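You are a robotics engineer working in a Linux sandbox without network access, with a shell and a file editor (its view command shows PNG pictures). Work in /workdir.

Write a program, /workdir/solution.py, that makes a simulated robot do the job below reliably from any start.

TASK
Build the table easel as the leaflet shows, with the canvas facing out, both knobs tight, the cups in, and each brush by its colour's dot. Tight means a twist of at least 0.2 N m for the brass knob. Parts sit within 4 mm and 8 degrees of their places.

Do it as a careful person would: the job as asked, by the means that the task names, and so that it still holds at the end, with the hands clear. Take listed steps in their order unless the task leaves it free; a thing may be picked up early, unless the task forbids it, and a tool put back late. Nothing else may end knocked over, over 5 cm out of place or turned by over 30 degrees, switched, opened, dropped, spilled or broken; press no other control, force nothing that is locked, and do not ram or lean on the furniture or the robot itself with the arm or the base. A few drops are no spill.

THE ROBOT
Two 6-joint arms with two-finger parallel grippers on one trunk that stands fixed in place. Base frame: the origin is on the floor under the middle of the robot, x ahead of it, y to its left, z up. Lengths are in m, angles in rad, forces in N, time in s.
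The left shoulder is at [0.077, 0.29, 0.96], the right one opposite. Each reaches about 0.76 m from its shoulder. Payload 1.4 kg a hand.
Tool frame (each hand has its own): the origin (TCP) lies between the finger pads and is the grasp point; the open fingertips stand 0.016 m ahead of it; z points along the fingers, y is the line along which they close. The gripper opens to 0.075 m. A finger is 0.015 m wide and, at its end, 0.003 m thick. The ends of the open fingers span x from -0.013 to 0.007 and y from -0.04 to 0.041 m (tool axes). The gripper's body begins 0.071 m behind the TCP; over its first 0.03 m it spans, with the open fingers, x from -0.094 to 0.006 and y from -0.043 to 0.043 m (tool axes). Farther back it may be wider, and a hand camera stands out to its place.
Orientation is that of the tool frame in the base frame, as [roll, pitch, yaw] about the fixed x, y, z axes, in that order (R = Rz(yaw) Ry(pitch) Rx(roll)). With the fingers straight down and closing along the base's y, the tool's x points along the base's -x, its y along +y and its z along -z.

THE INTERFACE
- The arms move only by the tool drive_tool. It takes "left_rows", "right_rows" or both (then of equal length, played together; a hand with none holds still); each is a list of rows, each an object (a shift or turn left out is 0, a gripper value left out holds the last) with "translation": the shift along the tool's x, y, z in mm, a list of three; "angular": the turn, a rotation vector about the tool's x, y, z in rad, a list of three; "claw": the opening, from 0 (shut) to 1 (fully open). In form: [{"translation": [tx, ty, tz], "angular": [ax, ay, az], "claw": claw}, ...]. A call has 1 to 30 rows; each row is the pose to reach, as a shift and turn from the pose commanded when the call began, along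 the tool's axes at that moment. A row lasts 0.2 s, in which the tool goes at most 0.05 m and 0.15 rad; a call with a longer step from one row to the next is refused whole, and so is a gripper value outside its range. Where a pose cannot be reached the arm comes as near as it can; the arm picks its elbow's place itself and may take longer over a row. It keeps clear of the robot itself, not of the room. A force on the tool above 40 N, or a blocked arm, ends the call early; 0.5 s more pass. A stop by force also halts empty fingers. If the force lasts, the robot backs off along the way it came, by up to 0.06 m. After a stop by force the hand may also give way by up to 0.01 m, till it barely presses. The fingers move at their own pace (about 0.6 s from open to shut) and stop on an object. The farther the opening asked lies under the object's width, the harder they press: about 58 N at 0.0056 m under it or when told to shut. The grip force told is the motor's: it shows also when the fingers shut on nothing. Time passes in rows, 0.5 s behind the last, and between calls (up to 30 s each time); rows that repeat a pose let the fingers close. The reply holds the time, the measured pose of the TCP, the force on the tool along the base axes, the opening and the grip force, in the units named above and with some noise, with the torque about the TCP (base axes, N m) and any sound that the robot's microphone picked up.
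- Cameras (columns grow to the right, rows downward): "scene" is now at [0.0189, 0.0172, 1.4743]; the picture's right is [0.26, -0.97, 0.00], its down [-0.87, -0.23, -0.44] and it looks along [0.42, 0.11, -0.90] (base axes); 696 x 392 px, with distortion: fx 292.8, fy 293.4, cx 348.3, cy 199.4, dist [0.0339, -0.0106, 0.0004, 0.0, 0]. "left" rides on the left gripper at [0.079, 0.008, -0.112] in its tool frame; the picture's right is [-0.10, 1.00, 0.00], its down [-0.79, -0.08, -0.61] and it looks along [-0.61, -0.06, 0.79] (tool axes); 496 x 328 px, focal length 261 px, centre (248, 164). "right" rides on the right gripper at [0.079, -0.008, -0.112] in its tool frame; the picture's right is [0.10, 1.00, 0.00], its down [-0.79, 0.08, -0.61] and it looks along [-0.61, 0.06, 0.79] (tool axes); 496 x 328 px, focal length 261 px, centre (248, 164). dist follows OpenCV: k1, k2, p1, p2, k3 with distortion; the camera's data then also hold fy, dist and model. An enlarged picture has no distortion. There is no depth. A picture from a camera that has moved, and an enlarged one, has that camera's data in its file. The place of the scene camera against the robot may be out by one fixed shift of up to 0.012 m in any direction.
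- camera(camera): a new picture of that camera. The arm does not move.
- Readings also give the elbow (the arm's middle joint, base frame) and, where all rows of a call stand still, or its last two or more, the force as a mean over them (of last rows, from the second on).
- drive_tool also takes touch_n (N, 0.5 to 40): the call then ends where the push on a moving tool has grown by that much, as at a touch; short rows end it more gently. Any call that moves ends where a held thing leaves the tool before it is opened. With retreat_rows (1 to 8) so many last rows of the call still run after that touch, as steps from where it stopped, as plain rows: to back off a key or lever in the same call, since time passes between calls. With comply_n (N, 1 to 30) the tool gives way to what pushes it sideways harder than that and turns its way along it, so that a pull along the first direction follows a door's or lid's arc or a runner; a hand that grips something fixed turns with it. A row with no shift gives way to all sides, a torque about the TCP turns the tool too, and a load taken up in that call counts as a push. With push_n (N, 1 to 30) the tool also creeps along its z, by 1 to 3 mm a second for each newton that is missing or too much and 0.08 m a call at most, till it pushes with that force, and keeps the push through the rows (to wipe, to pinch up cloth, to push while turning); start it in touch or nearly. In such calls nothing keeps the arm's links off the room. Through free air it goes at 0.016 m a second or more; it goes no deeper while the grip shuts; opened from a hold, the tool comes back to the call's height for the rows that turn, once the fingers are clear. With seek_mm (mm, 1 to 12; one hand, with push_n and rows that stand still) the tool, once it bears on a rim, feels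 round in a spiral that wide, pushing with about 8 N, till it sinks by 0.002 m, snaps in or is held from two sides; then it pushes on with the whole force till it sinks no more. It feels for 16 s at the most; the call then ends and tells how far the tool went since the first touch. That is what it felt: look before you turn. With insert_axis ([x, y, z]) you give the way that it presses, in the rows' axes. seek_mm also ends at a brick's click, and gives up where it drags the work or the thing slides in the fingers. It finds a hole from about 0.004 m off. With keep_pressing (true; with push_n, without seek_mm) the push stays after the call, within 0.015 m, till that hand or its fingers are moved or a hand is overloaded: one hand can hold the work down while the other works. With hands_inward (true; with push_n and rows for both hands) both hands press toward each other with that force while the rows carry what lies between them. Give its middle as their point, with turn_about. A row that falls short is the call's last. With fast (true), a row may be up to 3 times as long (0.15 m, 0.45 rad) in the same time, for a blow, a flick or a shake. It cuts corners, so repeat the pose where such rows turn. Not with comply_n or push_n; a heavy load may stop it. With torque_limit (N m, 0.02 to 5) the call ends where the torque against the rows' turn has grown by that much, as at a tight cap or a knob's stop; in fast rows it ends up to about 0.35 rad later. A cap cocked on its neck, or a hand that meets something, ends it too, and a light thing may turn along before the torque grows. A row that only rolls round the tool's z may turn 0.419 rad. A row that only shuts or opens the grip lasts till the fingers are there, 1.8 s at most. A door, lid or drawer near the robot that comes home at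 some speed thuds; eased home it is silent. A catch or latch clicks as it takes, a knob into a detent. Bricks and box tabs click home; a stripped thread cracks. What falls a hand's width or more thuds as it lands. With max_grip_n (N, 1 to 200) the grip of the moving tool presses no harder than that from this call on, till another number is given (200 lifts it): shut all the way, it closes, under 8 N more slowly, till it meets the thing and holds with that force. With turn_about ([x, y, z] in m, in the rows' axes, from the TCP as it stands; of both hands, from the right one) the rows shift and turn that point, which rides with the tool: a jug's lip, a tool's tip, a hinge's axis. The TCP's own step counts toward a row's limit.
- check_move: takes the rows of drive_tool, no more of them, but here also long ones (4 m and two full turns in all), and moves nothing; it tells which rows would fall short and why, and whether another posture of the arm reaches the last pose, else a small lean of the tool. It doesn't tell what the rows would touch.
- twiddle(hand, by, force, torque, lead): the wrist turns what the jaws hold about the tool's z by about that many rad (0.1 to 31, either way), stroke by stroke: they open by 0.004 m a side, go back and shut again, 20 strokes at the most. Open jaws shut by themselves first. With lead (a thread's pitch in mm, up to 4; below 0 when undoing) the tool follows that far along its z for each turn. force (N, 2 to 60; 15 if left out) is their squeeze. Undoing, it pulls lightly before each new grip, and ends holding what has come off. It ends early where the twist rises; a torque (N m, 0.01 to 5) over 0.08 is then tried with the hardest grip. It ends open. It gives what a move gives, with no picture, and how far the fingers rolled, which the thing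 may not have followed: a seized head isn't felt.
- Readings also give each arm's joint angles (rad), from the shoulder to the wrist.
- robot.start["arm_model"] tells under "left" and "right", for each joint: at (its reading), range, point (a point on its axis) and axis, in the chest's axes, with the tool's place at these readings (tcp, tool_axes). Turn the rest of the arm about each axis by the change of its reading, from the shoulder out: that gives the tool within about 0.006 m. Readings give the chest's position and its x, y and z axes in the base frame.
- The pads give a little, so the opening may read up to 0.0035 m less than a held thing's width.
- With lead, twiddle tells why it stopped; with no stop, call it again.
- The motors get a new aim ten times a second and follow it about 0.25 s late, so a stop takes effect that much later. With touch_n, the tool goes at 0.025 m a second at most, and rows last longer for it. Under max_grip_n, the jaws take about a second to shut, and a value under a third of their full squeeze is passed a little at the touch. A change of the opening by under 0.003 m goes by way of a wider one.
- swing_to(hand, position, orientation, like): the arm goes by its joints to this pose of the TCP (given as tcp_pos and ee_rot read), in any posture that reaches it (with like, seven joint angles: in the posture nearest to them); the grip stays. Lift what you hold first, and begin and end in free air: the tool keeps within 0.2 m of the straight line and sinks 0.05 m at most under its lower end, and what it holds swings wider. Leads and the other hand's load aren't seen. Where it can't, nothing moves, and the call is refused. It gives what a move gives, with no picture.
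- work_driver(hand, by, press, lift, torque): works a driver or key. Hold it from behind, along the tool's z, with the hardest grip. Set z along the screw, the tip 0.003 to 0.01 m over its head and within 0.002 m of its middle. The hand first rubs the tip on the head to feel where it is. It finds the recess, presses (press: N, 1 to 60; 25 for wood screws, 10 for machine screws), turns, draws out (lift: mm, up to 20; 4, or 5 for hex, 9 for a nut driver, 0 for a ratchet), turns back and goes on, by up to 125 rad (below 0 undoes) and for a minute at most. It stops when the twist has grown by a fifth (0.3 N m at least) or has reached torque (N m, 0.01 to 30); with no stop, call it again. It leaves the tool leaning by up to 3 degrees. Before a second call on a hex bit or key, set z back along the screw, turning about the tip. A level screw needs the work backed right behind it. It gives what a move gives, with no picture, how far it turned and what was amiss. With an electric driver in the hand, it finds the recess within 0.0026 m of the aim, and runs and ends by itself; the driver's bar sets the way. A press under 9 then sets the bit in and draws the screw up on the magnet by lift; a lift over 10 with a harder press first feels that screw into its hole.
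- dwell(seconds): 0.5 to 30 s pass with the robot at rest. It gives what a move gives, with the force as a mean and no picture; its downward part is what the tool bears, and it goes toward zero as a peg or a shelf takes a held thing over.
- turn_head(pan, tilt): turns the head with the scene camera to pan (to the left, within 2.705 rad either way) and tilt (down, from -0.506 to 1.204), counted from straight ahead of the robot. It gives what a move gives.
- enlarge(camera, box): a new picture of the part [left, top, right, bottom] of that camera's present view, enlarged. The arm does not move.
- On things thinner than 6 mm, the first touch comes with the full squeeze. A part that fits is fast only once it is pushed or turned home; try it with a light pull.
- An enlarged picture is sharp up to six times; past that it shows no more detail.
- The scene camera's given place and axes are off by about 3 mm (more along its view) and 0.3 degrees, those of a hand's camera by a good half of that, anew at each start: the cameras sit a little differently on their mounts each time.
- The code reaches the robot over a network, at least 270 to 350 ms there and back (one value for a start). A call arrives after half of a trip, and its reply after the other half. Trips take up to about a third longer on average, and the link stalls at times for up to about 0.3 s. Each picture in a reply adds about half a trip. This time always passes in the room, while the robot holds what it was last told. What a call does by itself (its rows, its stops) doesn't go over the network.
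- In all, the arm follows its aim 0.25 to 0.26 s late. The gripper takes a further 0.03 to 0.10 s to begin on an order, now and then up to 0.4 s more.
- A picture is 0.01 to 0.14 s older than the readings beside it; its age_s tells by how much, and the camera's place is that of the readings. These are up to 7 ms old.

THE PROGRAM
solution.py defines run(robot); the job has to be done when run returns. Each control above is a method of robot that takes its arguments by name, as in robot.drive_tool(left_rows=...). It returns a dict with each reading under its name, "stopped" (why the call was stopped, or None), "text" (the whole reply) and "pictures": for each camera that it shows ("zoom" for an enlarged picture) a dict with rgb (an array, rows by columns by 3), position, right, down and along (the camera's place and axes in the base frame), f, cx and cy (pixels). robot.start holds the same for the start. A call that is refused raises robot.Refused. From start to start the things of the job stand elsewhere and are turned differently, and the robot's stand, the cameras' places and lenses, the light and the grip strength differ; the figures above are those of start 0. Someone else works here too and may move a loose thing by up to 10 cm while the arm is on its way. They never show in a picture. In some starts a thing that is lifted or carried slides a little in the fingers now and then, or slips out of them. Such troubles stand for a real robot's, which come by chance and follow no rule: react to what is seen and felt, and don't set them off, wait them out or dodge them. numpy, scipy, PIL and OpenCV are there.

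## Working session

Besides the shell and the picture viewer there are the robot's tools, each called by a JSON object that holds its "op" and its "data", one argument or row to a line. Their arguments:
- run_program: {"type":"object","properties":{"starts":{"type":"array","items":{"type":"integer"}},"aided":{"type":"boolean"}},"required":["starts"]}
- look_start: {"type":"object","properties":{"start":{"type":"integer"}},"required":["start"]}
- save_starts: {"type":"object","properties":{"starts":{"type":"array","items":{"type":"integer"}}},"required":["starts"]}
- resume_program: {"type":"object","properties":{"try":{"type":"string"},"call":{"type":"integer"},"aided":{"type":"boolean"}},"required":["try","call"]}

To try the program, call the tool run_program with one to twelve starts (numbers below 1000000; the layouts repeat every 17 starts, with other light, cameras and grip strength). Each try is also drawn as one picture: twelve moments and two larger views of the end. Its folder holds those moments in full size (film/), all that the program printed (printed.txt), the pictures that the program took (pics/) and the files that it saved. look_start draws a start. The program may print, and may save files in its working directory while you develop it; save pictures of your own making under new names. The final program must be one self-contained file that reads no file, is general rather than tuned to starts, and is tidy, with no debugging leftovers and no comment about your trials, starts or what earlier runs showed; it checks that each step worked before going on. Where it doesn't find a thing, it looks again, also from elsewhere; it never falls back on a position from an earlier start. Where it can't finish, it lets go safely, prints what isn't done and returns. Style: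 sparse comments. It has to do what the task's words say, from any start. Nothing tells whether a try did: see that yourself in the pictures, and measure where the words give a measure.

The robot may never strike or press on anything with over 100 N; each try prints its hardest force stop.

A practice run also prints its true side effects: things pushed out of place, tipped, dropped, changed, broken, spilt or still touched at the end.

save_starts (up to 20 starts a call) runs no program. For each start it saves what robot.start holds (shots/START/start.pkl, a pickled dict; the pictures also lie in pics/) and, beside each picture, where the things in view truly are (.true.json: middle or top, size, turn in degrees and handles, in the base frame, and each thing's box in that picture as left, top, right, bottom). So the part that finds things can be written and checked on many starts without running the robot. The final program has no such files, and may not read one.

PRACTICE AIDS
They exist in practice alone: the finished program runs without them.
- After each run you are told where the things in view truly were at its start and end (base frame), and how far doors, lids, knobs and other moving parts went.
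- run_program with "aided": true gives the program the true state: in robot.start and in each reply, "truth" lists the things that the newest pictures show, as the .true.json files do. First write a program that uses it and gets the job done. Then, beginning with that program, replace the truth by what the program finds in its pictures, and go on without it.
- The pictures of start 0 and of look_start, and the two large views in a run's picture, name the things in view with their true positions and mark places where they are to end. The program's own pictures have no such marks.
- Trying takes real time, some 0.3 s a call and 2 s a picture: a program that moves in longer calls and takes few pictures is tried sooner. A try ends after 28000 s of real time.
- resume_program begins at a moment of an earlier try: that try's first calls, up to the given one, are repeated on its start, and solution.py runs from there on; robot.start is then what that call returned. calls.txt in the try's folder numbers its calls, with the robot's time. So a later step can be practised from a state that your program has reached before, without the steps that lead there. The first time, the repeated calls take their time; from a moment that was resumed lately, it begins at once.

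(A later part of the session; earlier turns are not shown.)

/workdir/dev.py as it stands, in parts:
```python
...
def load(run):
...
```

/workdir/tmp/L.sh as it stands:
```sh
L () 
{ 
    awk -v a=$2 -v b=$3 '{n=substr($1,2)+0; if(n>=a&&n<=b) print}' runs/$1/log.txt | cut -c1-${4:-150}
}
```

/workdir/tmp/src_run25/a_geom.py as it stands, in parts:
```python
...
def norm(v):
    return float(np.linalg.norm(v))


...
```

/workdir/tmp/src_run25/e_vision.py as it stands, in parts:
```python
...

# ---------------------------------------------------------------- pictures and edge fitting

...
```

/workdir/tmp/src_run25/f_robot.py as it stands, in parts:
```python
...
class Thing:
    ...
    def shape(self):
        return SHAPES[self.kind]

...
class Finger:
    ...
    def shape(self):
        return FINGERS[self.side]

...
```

View /workdir/tmp/m.png

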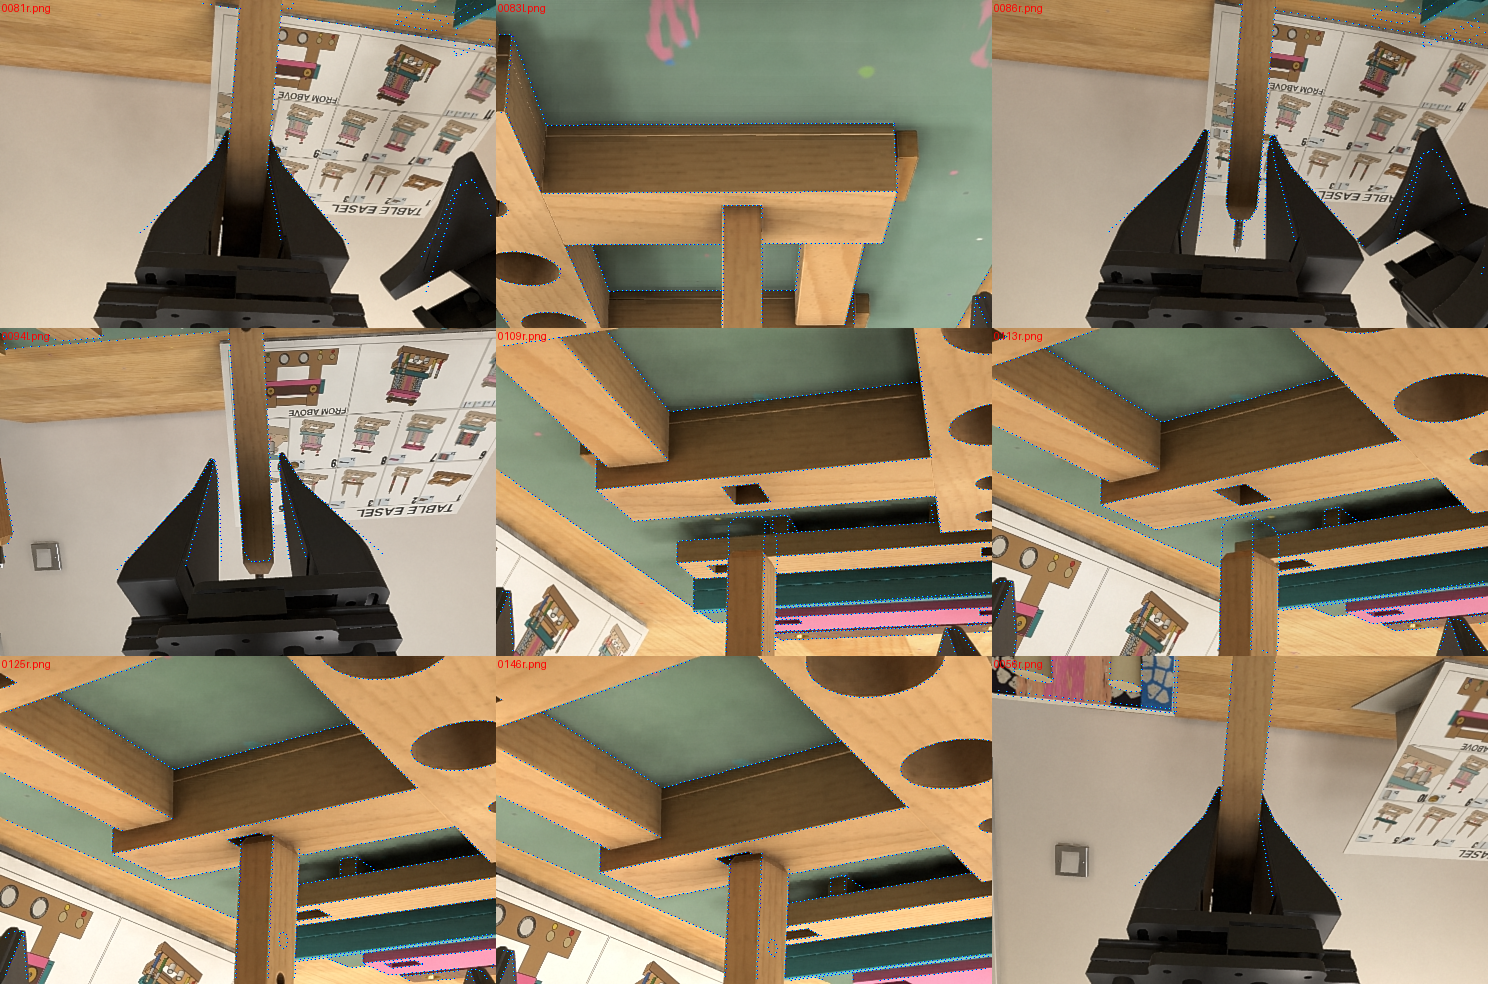

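```bash
cd /workdir && cat > tmp/ostat.py <<'E'
import glob,re,numpy as np
R=[]
for f in sorted(glob.glob('runs/02[0-9]_start*/log.txt')):
    for l in open(f):
        m=re.match(r'#(\d+)\s+orient (left|right|scene) (\d+) (\S+) (\S+) \[(.*)\]',l)
        if m:
            g=np.array(m[6].split(),float); R.append((f[5:16],int(m[1]),m[2],int(m[3]),float(m[4]),float(m[5]),np.linalg.norm(g[:3]),np.linalg.norm(g[3:])))
print(len(R))
for lo,hi in ((.5,.55),(.55,.6),(.6,.65),(.65,.7),(.7,.75),(.75,.8),(.8,.9),(.9,1.01)):
    for c0,c1 in ((40,100),(100,250),(250,9999)):
        r=[x for x in R if lo<=x[4]<hi and c0<=x[3]<c1 and x[2]!='scene']
        if r: print(lo,c0,len(r),'x2 med/90',np.percentile([x[5] for x in r],[50,90]).round(1),'rot',np.percentile([x[7] for x in r],[50,90,100]).round(1))
print([x[:6] for x in R if x[2]=='scene' and x[4]<.7])
E
python tmp/ostat.py; d=runs/029_start12/ov; ls $d | awk '$0>"0149" && $0<"0200"' | tr '\n' ' '; ls runs/029_start12/pics | sed -n 60,70p | tr '\n' ' '; . tmp/L.sh; L 029_start12 1680 1706 170 | grep -v "reach \|route\|follow base\|settle"
```

```text
5237
0.5 40 2 x2 med/90 [4.2 5.6] rot [15.3 23.1 25.1]
0.5 100 1 x2 med/90 [20.9 20.9] rot [5.9 5.9 5.9]
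0.5 250 1 x2 med/90 [12.2 12.2] rot [6.1 6.1 6.1]
0.55 40 1 x2 med/90 [7.8 7.8] rot [7. 7. 7.]
0.55 100 3 x2 med/90 [5.4 7.7] rot [4.7 8.1 9. ]
0.55 250 4 x2 med/90 [ 8.4 10.4] rot [ 4.8 22.  28.7]
0.6 100 10 x2 med/90 [ 7.5 11.8] rot [4.9 6.8 8.7]
0.6 250 5 x2 med/90 [ 5.9 15. ] rot [3.8 8.2 9.3]
0.65 100 14 x2 med/90 [2.8 7.4] rot [2.7 7.  8.7]
0.65 250 12 x2 med/90 [ 4.3 37.6] rot [2.4 4.1 4.5]
0.7 40 1 x2 med/90 [6.8 6.8] rot [4.7 4.7 4.7]
0.7 100 28 x2 med/90 [ 1.6 10.4] rot [ 2.3  7.7 21.2]
0.7 250 40 x2 med/90 [ 6.8 35.5] rot [ 3.2  9.1 14.6]
0.75 40 2 x2 med/90 [3.6 6.2] rot [4.2 6.5 7.1]
0.75 100 45 x2 med/90 [1.8 7.4] rot [ 2.8  6.4 31.9]
0.75 250 111 x2 med/90 [ 5.2 15.2] rot [ 3.   7.1 26.6]
0.8 40 22 x2 med/90 [1.3 5.9] rot [2.1 4.8 7.5]
0.8 100 150 x2 med/90 [2.  9.4] rot [ 3.1  7.8 21.9]
0.8 250 1331 x2 med/90 [3.2 9.9] rot [  2.3   6.3 106.7]
0.9 40 60 x2 med/90 [0.5 1.8] rot [ 2.4  4.8 10.6]
0.9 100 132 x2 med/90 [1.  4.2] rot [ 2.   5.1 60.3]
0.9 250 794 x2 med/90 [2.2 7. ] rot [ 2.   8.2 99.8]
[('020_start19', 68, 'scene', 425, 0.57, 63.51), ('021_start18', 208, 'scene', 841, 0.66, 30.25), ('021_start18', 751, 'scene', 562, 0.68, 3.21), ('021_start18', 792, 'scene', 473, 0.67, 3.54), ('021_start18', 796, 'scene', 439, 0.68, 0.73), ('021_start18', 805, 'scene', 377, 0.66, 6.1), ('021_start18', 809, 'scene', 393, 0.66, 3.28), ('021_start19', 493, 'scene', 500, 0.65, 3.69), ('021_start19', 533, 'scene', 444, 0.64, 7.95), ('021_start19', 673, 'scene', 747, 0.55, 47.19), ('021_start19', 677, 'scene', 722, 0.69, 16.65), ('021_start22', 216, 'scene', 679, 0.57, 11.11), ('021_start22', 360, 'scene', 1005, 0.68, 6.86), ('021_start23', 363, 'scene', 804, 0.69, 46.38), ('021_start23', 599, 'scene', 491, 0.67, 19.2), ('022_start20', 381, 'scene', 487, 0.65, 20.69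), ('022_start20', 406, 'scene', 639, 0.6, 13.66), ('022_start20', 447, 'scene', 335, 0.64, 6.39), ('022_start20', 451, 'scene', 376, 0.69, 7.34), ('022_start20', 776, 'scene', 423, 0.69, 0.34), ('022_start39', 252, 'scene', 856, 0.69, 7.54), ('023_start21', 235, 'scene', 768, 0.69, 35.65), ('023_start21', 450, 'scene', 590, 0.56, 8.49), ('029_start12', 2290, 'scene', 568, 0.57, 2.46), ('029_start15', 280, 'scene', 654, 0.64, 25.27), ('029_start15', 470, 'scene', 595, 0.61, 17.64), ('029_start15', 487, 'scene', 519, 0.67, 25.56), ('029_start15', 644, 'scene', 615, 0.57, 42.12), ('029_start8/', 794, 'scene', 399, 0.69, 1.65)]
0149l.png 0150s.png 0151s.png 0161s.png 0168r.png 0169s.png 0179r.png 0180s.png 0189l.png 0190s.png 0199l.png 051_right.png 056_zoom.json 056_zoom.png 060_right.json 060_right.png 062_right.json 062_right.png 068_right.json 068_right.png 072_right.json 072_right.png #1683   orient left 495 0.93 0.91 [0.0 0.1 0.1 -0.6 -1.4 1.5]
#1685 follow FAILED upright l208:0.27/-0.3 s356:0.32/0.1 col 0.92 x2 9.28 [0.0 0.0 0.0 0.0 0.0 0.0]
#1685 follow FAILED upright l200:0.10/0.2 s346:0.54/0.1 col 0.97 x2 3.03 [0.0 0.0 0.0 0.0 0.0 0.0]
#1692   orient right 829 0.92 2.08 [-0.1 0.3 -0.1 2.3 0.4 0.3]
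#1693   follow upright r23:0.91/-0.0 col 0.90 x2 0.04 [-0.8 0.4 -0.0 1.2 2.6 -8.0]
#1696   orient left 595 0.87 0.46 [0.0 -0.2 -0.1 -0.6 0.3 0.4]
#1698   follow upright l54:0.92/-0.0 s17:0.93/0.0 col 0.75 x2 2.07 [-3.1 1.1 5.2 -4.5 3.1 404.4]
#1698 RECONSIDERED upright 0.84
#1698      true [0.0 71.0 119.0] err [-0.1 -0.6 0.2] tilt 0.1/0 dyaw 0.4
#1701 PLAN right 1.91 [-0.0 -1.5 151.3] z [-0.1 7.7 -6.4] jaws 30.00 seat 0.00 0
#1704   orient right 428 0.85 5.60 [0.9 0.1 0.5 1.1 -4.6 2.6]
#1704   follow upright r22:0.91/-0.0 col 0.88 x2 0.33 [-0.4 -0.2 -0.0 -1.1 3.1 -17.7]
#1704      true [0.0 71.0 119.0] err [-0.2 -0.7 0.1] tilt 0.3/0 dyaw -0.6
#1706 gripped 13.20 14.00 56.20 [-0.2 -0.6 0.7]
```

```bash
cd /workdir && cat > tmp/show.py <<'E'
from harness import *
C=load(sys.argv[1]); ims=[]
for k in map(int,sys.argv[3:]):
    p=list(C[k][2]['pictures'].values())[0]['rgb']; im=np.zeros((392,696,3),np.uint8); im[:p.shape[0],:p.shape[1]]=p; cv2.putText(im,str(k),(4,16),0,.6,(255,0,0),2); ims.append(im)
    print(k,[ (t['centre'],t['tilt'],t['yaw']) for t in C[k][2].get('truth') or [] if 'upright' in t['name']])
c=int(sys.argv[2]); ims+=[0*ims[0]]*(-len(ims)%c)
cv2.imwrite('tmp/m.png',np.vstack([np.hstack(ims[i:i+c]) for i in range(0,len(ims),c)])[:,:,::-1])
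E
./py tmp/show.py 29_12 2 160 163 185 194; . tmp/L.sh; L 029_start12 150 166 170
```

```text
160 [([0.49, -0.19, 0.863], 0, -90.0), ([0.522, 0.071, 0.809], 75, -90.0)]
163 [([0.49, -0.19, 0.863], 0, -90.0), ([0.522, 0.071, 0.809], 75, -90.0)]
185 [([0.49, -0.19, 0.863], 0, -90.0), ([0.522, 0.071, 0.809], 75, -90.0)]
194 [([0.49, -0.19, 0.863], 0, -90.0), ([0.522, 0.071, 0.809], 75, -90.0)]
#150   orient none left 9 0.94
#150   orient scene 450 0.99 0.18 [-0.0 0.0 0.0 0.0 -0.0 0.0]
#150 follow FAILED upright l84:0.24/-0.2 s74:0.38/0.2 col 0.25 x2 6.60 [0.0 0.0 0.0 0.0 0.0 0.0]
#150 follow FAILED upright l73:0.29/0.0 s48:0.10/0.0 col 0.30 x2 4.44 [0.0 0.0 0.0 0.0 0.0 0.0]
#150 SETBACK left upright it did not stay
#151   orient scene 297 0.94 0.22 [0.2 -0.1 -0.0 0.0 0.0 0.3]
#151   follow base s164:0.93/-0.7 col 0.94 x2 0.43 [-0.0 -0.2 0.0 0.0 0.0 -0.1]
#151   orient scene 782 0.93 0.85 [-0.1 -0.0 0.0 0.1 0.0 -0.3]
#154   route 0
#158   orient scene 1290 0.91 2.09 [-0.0 0.1 -0.0 -0.0 0.0 -0.4]
#159   orient scene 1292 0.92 2.96 [-0.0 -0.1 -0.1 -0.0 -0.0 0.1]
#160   orient scene 2269 0.92 1.83 [-0.0 -0.0 -0.0 0.0 0.0 0.0]
#161 follow FAILED upright s163:0.21/0.1 col 0.75 x2 1.18 [0.0 0.0 0.0 0.0 0.0 0.0]
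#162 follow FAILED upright s212:0.36/0.3 col 0.95 x2 3.22 [0.0 0.0 0.0 0.0 0.0 0.0]
#163   follow upright s338:0.57/0.2 col 0.95 x2 0.13 [-0.3 -0.6 1.3 -9.3 -4.0 -2.2]
```

View /workdir/tmp/m.png

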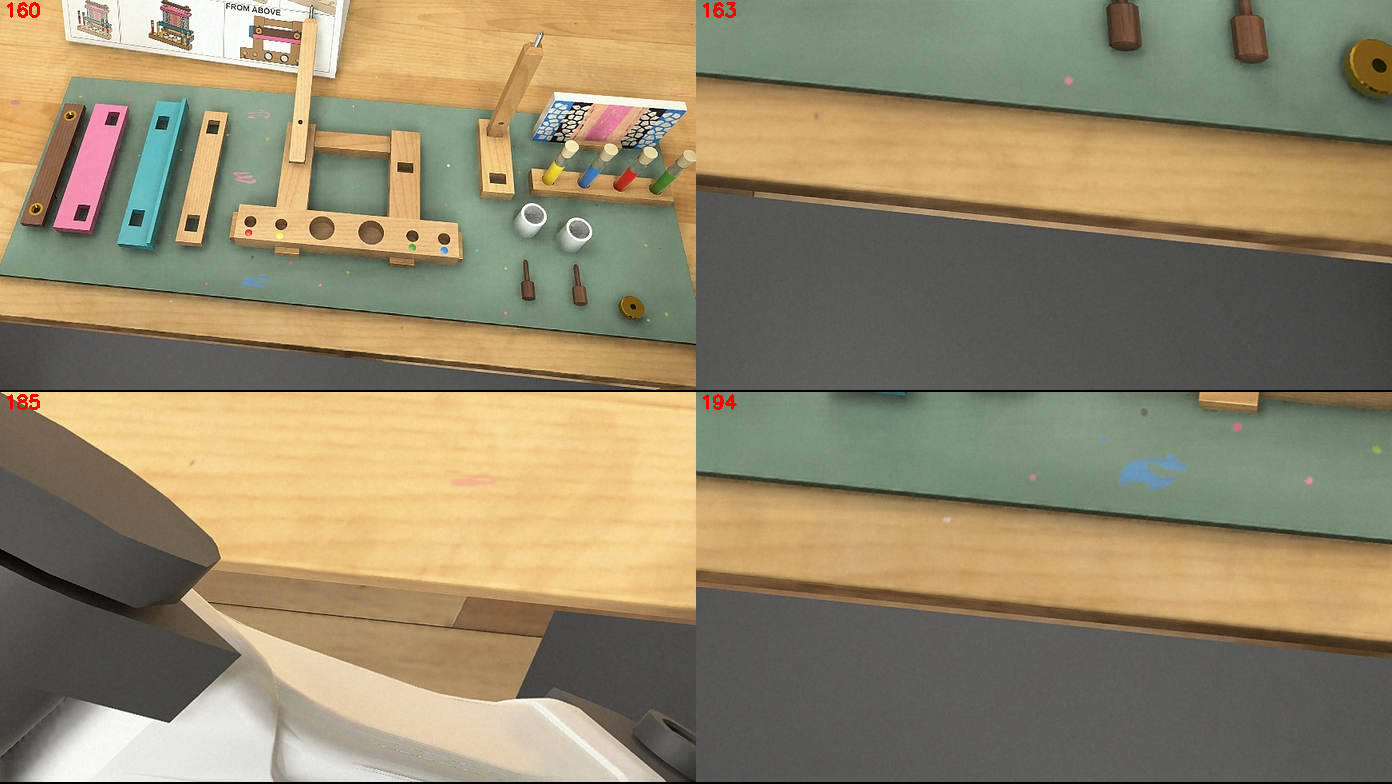

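```bash
cd /workdir && . tmp/L.sh; grep -n "STEP [123] \|SETBACK" runs/029_start15/log.txt; L 029_start15 88 215 165 | grep -v "reach \|route\|follow base\|settle\|orient scene" | head -150
```

```text
47:#44 STEP 1 left upright real 102 cpu 25
126:#97 STEP 2 right upright real 289 cpu 33
233:#175 SETBACK right upright it does not go in
263:#198 STEP 3 brace real 743 cpu 47
827:#606 SETBACK right knob it does not lie as it did
#88   rub -3.00 8.00 left -0.58 [1.3 4.1 0.0 20.9 -9.5 11.1] F [-3.7 -4.6 8.2] lag [-0.6 64.7 28.4 107.4 51.0 -6.5]
#89   rub -3.00 11.00 left -1.20 [1.3 4.8 0.0 17.9 -6.9 13.5] F [-2.7 -2.8 11.6] lag [-2.0 79.8 52.3 134.1 74.8 -3.0]
#90   relax 2.28 [1.4 2.4 0.0 15.9 -9.5 10.3] F [-2.8 -2.7 0.2] lag [0.2 10.5 -4.2 -2.1 7.3 -0.5]
#93   orient right 41 0.98 1.32 [-0.6 -1.4 -2.4 -10.1 2.9 1.4]
#93   orient left 511 0.85 2.87 [0.1 -0.0 0.1 -0.0 -0.7 -0.2]
#93   follow upright r53:0.97/0.2 s0:0.00/0.0 l58:0.93/1.2 col 0.79 x2 0.31 [-1.1 0.1 -0.1 -0.3 8.7 -0.0]
#93      true [0.0 70.0 119.0] err [-0.3 -0.5 0.1] tilt 0.3/0 dyaw -0.3
#93   in? True 0.08 [-0.2 0.2 0.0 5.0 0.7 12.4]
#97   orient right 40 0.89 0.19 [0.1 -0.2 -0.4 -1.1 -0.4 -0.9]
#97   follow upright r107:0.98/0.1 s7:0.90/-0.4 col 0.94 x2 0.12 [-0.0 -0.1 0.2 -3.4 1.7 -2.6]
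#97      true [0.0 70.0 119.0] err [-0.2 -0.2 0.2] tilt 0.2/0 dyaw -0.4
#97 RESULT upright [-0.3 0.0 0.2 1.7 2.5 9.7]
#97 STEP 2 right upright real 289 cpu 33
#98 PLAN right 1.33 [-1.7 0.0 131.0] z [8.7 -0.0 -5.0] jaws 36.00 seat 0.00 0
#106   orient right 108 0.91 4.22 [0.9 0.1 1.3 1.3 -4.1 1.5]
#106   follow upright r108:0.99/-0.0 col 0.94 x2 0.41 [0.3 -0.5 -0.1 -1.8 0.7 2.1]
#106      true [70.0 -190.0 114.0] err [0.6 -0.4 -0.0] tilt 0.2/0 dyaw 0.2
#109 gripped 19.00 20.00 55.60 [-0.1 0.7 -0.5]
#110   lift [-1.1 -0.5 -1.9 -2.3 3.5 0.6]
#111   orient right 59 0.95 0.17 [-0.2 0.1 -0.2 0.6 0.8 -0.2]
#111   follow upright r54:0.97/0.8 col 0.69 x2 0.70 [-2.0 0.8 0.0 4.6 7.2 0.1]
#111      true [66.0 -191.0 137.0] err [2.8 0.3 9.8] tilt 1.0/3 dyaw 0.4
#115   orient none right 15 0.93
#115   follow upright r52:0.98/0.6 s0:0.00/0.0 col 0.69 x2 0.36 [-0.4 -0.2 0.0 -1.7 -2.5 -7.8]
#115   follow upright r52:0.95/-0.1 s137:0.98/0.2 col 0.95 x2 0.32 [0.1 0.1 0.1 -0.8 -1.5 2.3]
#115      true [-2.0 -71.0 147.0] err [1.7 0.0 9.6] tilt 0.5/3 dyaw -0.3
#115   doubt 4.14
#118   orient left 815 0.89 4.90 [-0.2 1.4 -0.2 11.3 -2.8 -0.2]
#118   follow upright l81:0.70/0.1 col 0.95 x2 3.76 [4.0 0.2 -0.7 4.8 -48.9 1.4]
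#118      true [-3.0 -71.0 146.0] err [1.0 -0.4 9.8] tilt 2.4/3 dyaw -0.2
#119   orient left 817 0.93 1.53 [0.1 0.1 -0.2 -0.3 -1.0 -0.9]
#119   follow upright l108:0.75/0.4 col 0.92 x2 0.38 [0.3 0.1 -0.2 0.7 -4.8 3.4]
#119      true [-3.0 -71.0 146.0] err [0.7 -0.5 9.5] tilt 2.7/3 dyaw -0.0
#119   doubt 1.03
#122   orient left 780 0.89 2.74 [0.2 1.0 0.3 2.2 -1.4 3.5]
#122   follow upright l81:0.67/0.2 col 0.95 x2 0.10 [-0.1 0.1 0.0 0.3 -0.9 0.1]
#122      true [-3.0 -71.0 146.0] err [0.6 -0.4 9.5] tilt 2.7/3 dyaw -0.0
#123   orient left 841 0.91 1.78 [0.1 0.1 -0.2 -0.2 -0.7 -0.7]
#123   follow upright l125:0.73/0.6 col 0.92 x2 0.85 [-0.0 0.1 -0.7 0.3 -0.0 2.6]
#123      true [-3.0 -71.0 146.0] err [0.5 -0.4 8.9] tilt 2.7/3 dyaw 0.1
#127   orient right 82 0.94 1.64 [-0.1 0.2 0.5 -1.9 -0.8 1.6]
#127   orient left 814 0.93 0.93 [0.0 0.0 -0.0 0.0 -0.2 -0.0]
#127   follow upright r56:0.98/0.4 s9:0.35/0.1 l156:0.77/0.7 col 0.83 x2 6.47 [0.3 0.2 -1.7 -0.4 -2.7 1.3]
#127      true [-1.0 -68.0 139.0] err [0.2 -0.5 6.3] tilt 0.5/1 dyaw 0.5
#127   hover 26.33 [-0.3 0.8 0.0 -7.3 -5.5 6.0]
#128   rub 17.80 1.00 left 15.97 [-0.4 0.8 0.0 4.6 5.2 0.5] F [-1.1 -1.8 0.5] lag [1.3 5.2 0.6 8.1 -4.2 3.3]
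#129   rub 11.97 2.00 left 7.20 [-0.9 2.4 0.0 8.8 2.8 0.2] F [-1.1 -1.0 0.3] lag [-2.0 6.6 -3.5 39.2 2.3 6.3]
#130   rub 3.20 3.00 left 5.66 [0.2 1.3 0.0 2.2 2.0 0.9] F [-2.3 -0.7 4.3] lag [-1.3 21.7 18.3 27.3 12.7 -4.9]
#131   rub -1.44 3.00 left 5.49 [1.6 1.9 0.0 -1.8 -8.0 4.3] F [-5.2 -4.3 4.5] lag [-6.1 31.8 16.4 28.2 18.3 -9.1]
#132   rub 1.17 6.00 left 5.52 [2.6 2.4 0.0 4.1 -12.8 4.2] F [-3.4 -2.9 6.2] lag [-1.5 47.0 21.2 79.4 29.1 -4.3]
#133   rub 1.52 9.00 left 4.88 [2.6 3.7 0.0 6.6 -12.5 5.9] F [-1.9 -2.7 9.4] lag [-3.3 60.0 39.6 116.6 43.0 -2.6]
#134   relax 7.02 [2.3 2.3 0.0 2.8 -16.4 5.1] F [-2.2 -2.2 1.2] lag [-2.7 8.7 -2.4 1.2 7.1 -2.9]
#137   orient right 109 0.94 0.39 [0.1 -0.5 0.0 -2.7 -0.3 -1.8]
#137   orient left 733 0.94 3.83 [0.1 0.1 0.0 0.1 -0.3 0.3]
#137   follow upright r56:0.98/0.3 s0:0.00/0.0 l106:0.80/0.7 col 0.82 x2 2.21 [-2.7 -0.7 -0.4 -5.9 19.2 -1.1]
#137      true [0.0 -69.0 119.0] err [0.1 0.0 6.5] tilt 0.4/1 dyaw 0.3
#137   in? True 6.50 [-0.3 0.3 0.0 -6.7 3.4 2.3]
#138   rub 2.50 5.00 left 5.49 [0.7 0.8 0.0 -0.4 -4.4 6.2] F [-2.9 -2.0 5.9] lag [-0.5 41.3 10.8 73.9 22.7 -7.7]
#139   rub -0.52 8.00 left 4.58 [2.4 1.5 0.0 -1.8 -10.3 5.6] F [-5.1 -3.9 10.1] lag [-3.8 55.6 38.8 100.5 42.7 -6.9]
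#140   rub -1.24 11.00 left 4.14 [3.2 3.2 0.0 0.7 -15.8 9.3] F [-3.6 -4.0 13.7] lag [-4.8 75.3 47.6 147.7 55.9 -8.3]
#141   relax 6.57 [2.8 0.8 0.0 -7.0 -20.5 4.8] F [-0.9 -1.3 1.1] lag [-4.6 8.7 -0.8 -2.7 13.0 -2.2]
#144   orient right 101 0.94 0.09 [0.1 -0.1 -0.0 0.1 0.1 -1.3]
#144   orient left 737 0.94 1.40 [-0.0 0.1 -0.1 -0.1 0.1 0.3]
#144   follow upright r56:0.97/0.3 s0:0.00/0.0 l106:0.82/0.7 col 0.82 x2 2.17 [-3.1 -0.3 0.3 -2.8 22.5 -0.9]
#144      true [0.0 -69.0 119.0] err [-0.1 0.5 6.6] tilt 0.6/1 dyaw 0.3
#144   in? True 6.59 [-0.4 0.3 0.0 -10.7 2.8 3.9]
#145   rub 2.59 7.00 left 5.27 [1.2 0.6 0.0 -8.1 -2.7 6.5] F [-2.6 -2.9 8.6] lag [-0.3 47.4 28.3 95.9 32.8 -9.4]
#146   rub -1.37 10.00 left 4.85 [3.1 2.4 0.0 -0.0 -13.4 9.4] F [-2.3 -1.4 9.8] lag [-3.0 72.9 38.5 140.3 49.1 -9.4]
#147   rub 0.02 13.00 left 3.85 [2.1 3.0 0.0 2.3 -12.6 16.4] F [-1.9 -1.7 15.3] lag [-2.6 88.6 50.1 182.2 58.3 -9.5]
#148   relax 6.66 [2.3 0.4 0.0 -1.8 -18.7 8.9] F [-2.5 -1.9 1.3] lag [-2.2 10.6 -3.2 0.3 12.9 0.0]
#151   orient right 90 0.94 0.63 [-0.6 0.4 0.2 0.3 0.0 -0.1]
#151   orient left 742 0.94 0.61 [-0.0 0.0 -0.0 -0.1 0.1 0.1]
#151   follow upright r55:0.98/0.2 s0:0.00/0.0 l108:0.83/0.6 col 0.82 x2 0.96 [-2.1 -0.1 -0.0 -1.2 16.1 -0.9]
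#151      true [0.0 -70.0 119.0] err [-0.3 0.8 6.5] tilt 0.2/0 dyaw 0.7
#151   in? True 6.45 [-0.1 0.5 0.0 -3.5 -1.1 9.7]
#152   rub 2.45 7.00 left 5.26 [0.1 1.5 0.0 -1.0 -3.5 9.0] F [-3.7 -2.4 7.7] lag [-2.7 48.6 29.2 93.9 32.9 -3.0]
#153   rub -1.13 10.00 left 4.93 [1.2 3.8 0.0 2.6 -9.2 12.0] F [-1.3 -0.4 11.8] lag [-4.9 70.7 45.6 134.0 48.0 -6.1]
#154   rub 0.28 13.00 left 4.07 [1.4 3.4 0.0 2.7 -10.5 12.8] F [-2.3 -2.5 13.6] lag [-2.4 86.0 53.9 181.5 62.5 -6.3]
#155   relax 6.66 [1.8 0.5 0.0 -6.3 -16.5 6.8] F [-1.9 -1.2 3.7] lag [-3.0 8.1 -0.2 -1.3 14.6 -4.0]
#158   orient right 84 0.93 0.12 [0.1 0.1 -0.1 -0.3 -0.2 0.6]
#158   orient left 742 0.95 0.61 [-0.0 0.0 -0.0 -0.1 0.0 0.1]
#158   follow upright r55:0.99/0.3 s0:0.00/0.0 l109:0.82/0.6 col 0.83 x2 0.98 [-2.1 -0.0 -0.1 -0.6 16.4 -0.4]
#158      true [0.0 -69.0 119.0] err [-0.2 0.2 6.2] tilt 0.4/0 dyaw 0.5
#158   in? True 6.24 [-0.1 0.4 0.0 -7.3 0.5 8.0]
#159   rub 2.24 7.00 left 5.21 [1.1 1.6 0.0 -3.6 -6.7 6.5] F [-3.0 -1.2 8.1] lag [-3.5 47.5 27.8 100.4 36.4 -4.8]
#160   rub -0.83 10.00 left 4.64 [2.4 2.7 0.0 -1.0 -11.1 7.7] F [-2.7 -1.3 12.0] lag [-3.1 69.2 45.8 135.8 49.5 -6.8]
#161   rub -0.52 13.00 left 3.85 [2.8 3.6 0.0 1.6 -15.7 12.0] F [-3.8 -2.2 15.8] lag [-3.7 86.8 51.3 189.7 63.4 -9.4]
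#162   relax 6.48 [3.7 -0.5 0.0 -3.6 -19.2 3.4] F [1.0 1.2 0.8] lag [1.9 10.0 -1.3 -2.3 9.7 -1.9]
#165   orient right 77 0.93 0.09 [-0.0 -0.1 0.0 -1.1 0.3 0.1]
#165   orient left 725 0.95 0.76 [-0.0 0.0 -0.0 -0.0 0.1 0.3]
#165   follow upright r55:0.98/0.3 s0:0.00/0.0 l107:0.81/0.7 col 0.82 x2 1.30 [-2.5 -0.0 0.1 -0.2 19.1 -1.4]
#165      true [0.0 -69.0 119.0] err [-0.0 -0.2 6.4] tilt 0.3/0 dyaw 0.5
#165   in? True 6.41 [0.0 0.2 0.0 -5.8 0.8 8.4]
#166   rub 2.41 7.00 left 5.10 [1.1 1.5 0.0 -1.7 -5.3 10.1] F [-4.2 -2.5 9.1] lag [-1.8 48.2 25.5 104.6 31.6 -7.1]
#167   rub -1.51 10.00 left 4.56 [2.8 3.1 0.0 1.1 -15.7 12.4] F [-4.8 -2.6 12.3] lag [-4.9 71.2 40.0 147.6 50.3 -10.5]
#168   rub -0.53 13.00 left 3.70 [2.6 3.2 0.0 3.4 -15.1 14.4] F [-3.1 -2.1 13.7] lag [-1.6 87.9 52.3 189.1 59.7 -6.8]
#169   relax 6.29 [2.3 0.7 0.0 -2.1 -18.9 8.6] F [-1.6 -1.9 2.9] lag [-2.1 10.0 -1.3 -2.6 11.4 -1.2]
#172   orient right 77 0.95 0.10 [-0.1 0.1 -0.2 1.2 0.1 -1.3]
#172   orient left 737 0.95 0.42 [-0.0 0.0 -0.0 -0.1 0.2 0.1]
#172   follow upright r55:0.99/0.3 s0:0.00/0.0 l108:0.81/0.6 col 0.82 x2 1.23 [-2.5 -0.0 0.2 -0.6 17.8 -0.0]
#172      true [0.0 -70.0 119.0] err [-0.4 0.8 6.3] tilt 0.1/0 dyaw 0.6
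#172   in? True 6.32 [-0.1 0.6 0.0 -2.0 -0.5 9.4]
#175 SETBACK right upright it does not go in
#176 PLAN left 1.46 [-1.7 0.0 131.0] z [8.7 -0.0 -5.0] jaws 36.00 seat 0.00 0
#183   orient left 161 0.91 2.38 [-1.3 -0.9 -0.1 -6.5 3.7 -3.8]
#183   follow upright l102:0.99/0.5 col 0.94 x2 5.63 [0.2 -0.2 -4.3 2.5 26.5 -3.4]
#183      true [0.0 -70.0 119.0] err [2.7 0.5 2.1] tilt 1.5/0 dyaw 0.3
#185   orient left 159 0.91 0.72 [-0.5 -0.3 -0.2 -1.1 0.2 -1.0]
#185   follow upright l96:1.00/0.4 col 0.69 x2 0.20 [-0.7 0.2 -0.3 -0.6 -3.5 -1.4]
#185      true [0.0 -70.0 119.0] err [1.6 0.7 1.7] tilt 1.3/0 dyaw 0.2
#188 gripped 19.00 20.00 55.90 [-1.4 1.6 -0.0]
#189   rub -2.23 3.00 left 1.81 [-0.4 0.6 0.0 4.3 20.4 -3.0] F [-2.1 1.5 0.2] lag [1.9 19.5 11.7 32.1 -15.0 4.8]
#190   rub -2.19 6.00 left 2.31 [1.3 -0.3 0.0 2.8 6.7 -6.1] F [1.4 -2.0 4.3] lag [3.5 38.0 18.6 83.1 -38.1 5.3]
#191   rub -1.69 9.00 left 3.66 [3.7 -2.6 0.0 -2.8 -3.0 -6.6] F [0.9 -2.6 9.2] lag [2.6 53.4 37.9 121.1 -55.2 2.5]
#192   relax 0.90 [0.1 0.6 0.0 8.1 7.6 -8.1] F [-1.5 1.6 0.8] lag [1.3 2.0 -1.1 -7.7 -0.6 -0.1]
#194   orient left 68 0.88 0.22 [0.2 -0.2 -0.3 -0.3 -1.5 1.4]
#194   follow upright l51:0.99/0.2 s0:0.00/0.0 col 0.69 x2 0.08 [-0.9 -0.3 0.0 -1.3 5.0 0.4]
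#194      true [-1.0 -71.0 119.0] err [0.7 0.4 0.8] tilt 0.7/0 dyaw -0.2
#194   in? True 0.80 [-1.2 0.3 0.0 6.7 9.7 -4.4]
#198   orient left 155 0.90 0.05 [-0.0 0.1 -0.0 0.3 -0.1 0.4]
#198   follow upright l104:1.00/-0.0 s1:0.99/-0.0 col 0.92 x2 0.17 [-0.0 -0.1 -0.6 -7.0 -1.6 0.8]
#198      true [0.0 -70.0 119.0] err [-0.6 0.2 0.3] tilt 0.5/0 dyaw -0.2
#198 RESULT upright [-1.3 0.2 0.2 -0.3 8.1 -3.7]
#198 STEP 3 brace real 743 cpu 47
#199 PLAN left 2.18 [-2.7 22.8 18.5] z [2.0 -2.6 -9.4] jaws 49.56 seat 0.00 0
#203   orient left 670 0.92 6.26 [-0.5 -0.7 0.7 2.1 2.5 4.3]
#203   follow brace l141:0.99/-0.6 col 0.95 x2 0.17 [0.1 0.2 -0.0 2.8 -1.8 -0.6]
#203      true [-30.0 190.0 16.0] err [0.2 -0.1 -0.1] tilt 0.2/0 dyaw -0.0
#205   orient left 628 0.92 0.79 [-0.0 -0.2 -0.1 0.4 0.1 0.7]
#205   follow brace l148:0.99/-0.3 col 0.95 x2 0.03 [-0.0 -0.0 -0.0 1.3 0.3 -0.4]
#205      true [-30.0 190.0 16.0] err [0.2 -0.2 -0.2] tilt 0.3/0 dyaw -0.0
#207 gripped 32.40 33.56 56.00 [-0.1 -0.4 1.3]
#208   lift [1.2 0.0 -0.1 6.5 0.0 0.3]
#209   orient left 654 0.93 0.79 [-0.1 0.1 -0.0 -0.5 0.1 1.7]
#209   follow brace l149:0.96/0.0 col 0.95 x2 0.74 [1.0 -0.3 0.7 -3.1 -0.5 -0.3]
#209      true [-29.0 190.0 51.0] err [0.3 0.1 -0.3] tilt 0.7/0 dyaw 0.1
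#213   orient left 274 0.84 0.76 [0.0 -0.1 -0.2 2.0 0.5 0.2]
#213   follow brace l149:0.96/-0.2 s240:0.85/-0.1 col 0.97 x2 3.88 [0.0 -0.6 0.6 1.7 -2.1 -1.3]
#213   follow upright l0:0.00/0.0 s112:0.90/0.2 col 0.92 x2 0.32 [-0.0 -0.1 -0.0 0.0 -5.5 2.4]
#213      true [0.0 0.0 256.0] err [0.9 0.1 -0.9] tilt 0.4/0 dyaw -0.1
#213   doubt 0.40
```

```bash
cd /workdir && cat > tmp/crop.py <<'E'
from harness import *
ims=[cv2.resize(cv2.imread(f'runs/029_start12/ov/{n}.png')[0:90,300:496],None,fx=3.3,fy=3.3,interpolation=cv2.INTER_NEAREST) for n in('0071r','0081r','0086r')]
C=load('29_12'); raw=[cv2.resize(C[n][2]['pictures']['right']['rgb'][0:90,300:496,::-1],None,fx=3.3,fy=3.3,interpolation=cv2.INTER_CUBIC) for n in(71,81,86)]
cv2.imwrite('tmp/m.png',np.hstack([np.vstack(ims),np.vstack(raw)]))
E
./py tmp/crop.py; cat dev.py | head -50
```

```text
import sys, pickle, time
sys.path.insert(0,'/workdir/src')
import numpy as np
np.set_printoptions(precision=4,suppress=True,linewidth=170)
class Rec:
    """records every call and reply"""
    def __init__(s, robot):
        s._r=robot; s.truths=[]; s.start=robot.start; s.Refused=robot.Refused
        s._f=open('calls.pkl','wb'); pickle.dump(('start',{},robot.start),s._f); s.n=0
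    def __getattr__(s,name):
        def call(**kw):
            s.n+=1
            try: r=getattr(s._r,name)(**kw)
            except s.Refused as e:
                pickle.dump((name,kw,str(e)),s._f); s._f.flush(); raise
            r2=dict(r)
            if r.get('pictures'): s.truths=s.truths[-2:]+[(s.n,r.get('truth') or [])]
            if r.get('pictures'):
                import cv2
                r2['pictures']={k:dict(p,rgb=cv2.imencode('.png',p['rgb'])[1].tobytes()) for k,p in r['pictures'].items()}
            pickle.dump((name,kw,r2),s._f); s._f.flush()
            return r
        return call
def rundir(run):
    import glob
    a=str(run).split('_'); return sorted(glob.glob(f'/workdir/runs/{int(a[0]):03d}_start'+(a[1] if len(a)>1 else '*')) or glob.glob(f'/workdir/runs/{int(a[0]):03d}_*'))[0]
def load(run):
    import glob,cv2
    f=open(rundir(run)+'/calls.pkl','rb'); out=[]
    while True:
        try: c=pickle.load(f)
        except EOFError: return out
        if isinstance(c[2],dict):
            for p in c[2].get('pictures',{}).values():
                if isinstance(p['rgb'],bytes): p['rgb']=cv2.imdecode(np.frombuffer(p['rgb'],np.uint8),1)
        out.append(c)
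def draw(view, items, sc=2, T=None, blockers=(), step=3):
    """items: (shape,T) list"""
    import cv2
    from e_vision import Sight
    im=cv2.resize(view.rgb,None,fx=sc,fy=sc,interpolation=cv2.INTER_CUBIC)
    for k,(sh,Tb) in enumerate(items):
        s=Sight(view,sh,Tb,np.zeros((6,1)),blockers=list(blockers)+[(a,b,-0.0003) for j,(a,b) in enumerate(items) if j!=k]); s.prepare(np.zeros(1),step)
        for u,v in (s.uv+0.5)*sc-0.5:
            im[int(round(v)),int(round(u))]=(0,0,255); im[int(round(v)),int(round(u))+1]=(0,255,255)
    return im
def save(name,ims,cols=2):
    import cv2
    if not isinstance(ims,list): ims=[ims]
    h=max(i.shape[0] for i in ims); w=max(i.shape[1] for i in ims); cols=min(cols,len(ims))
```

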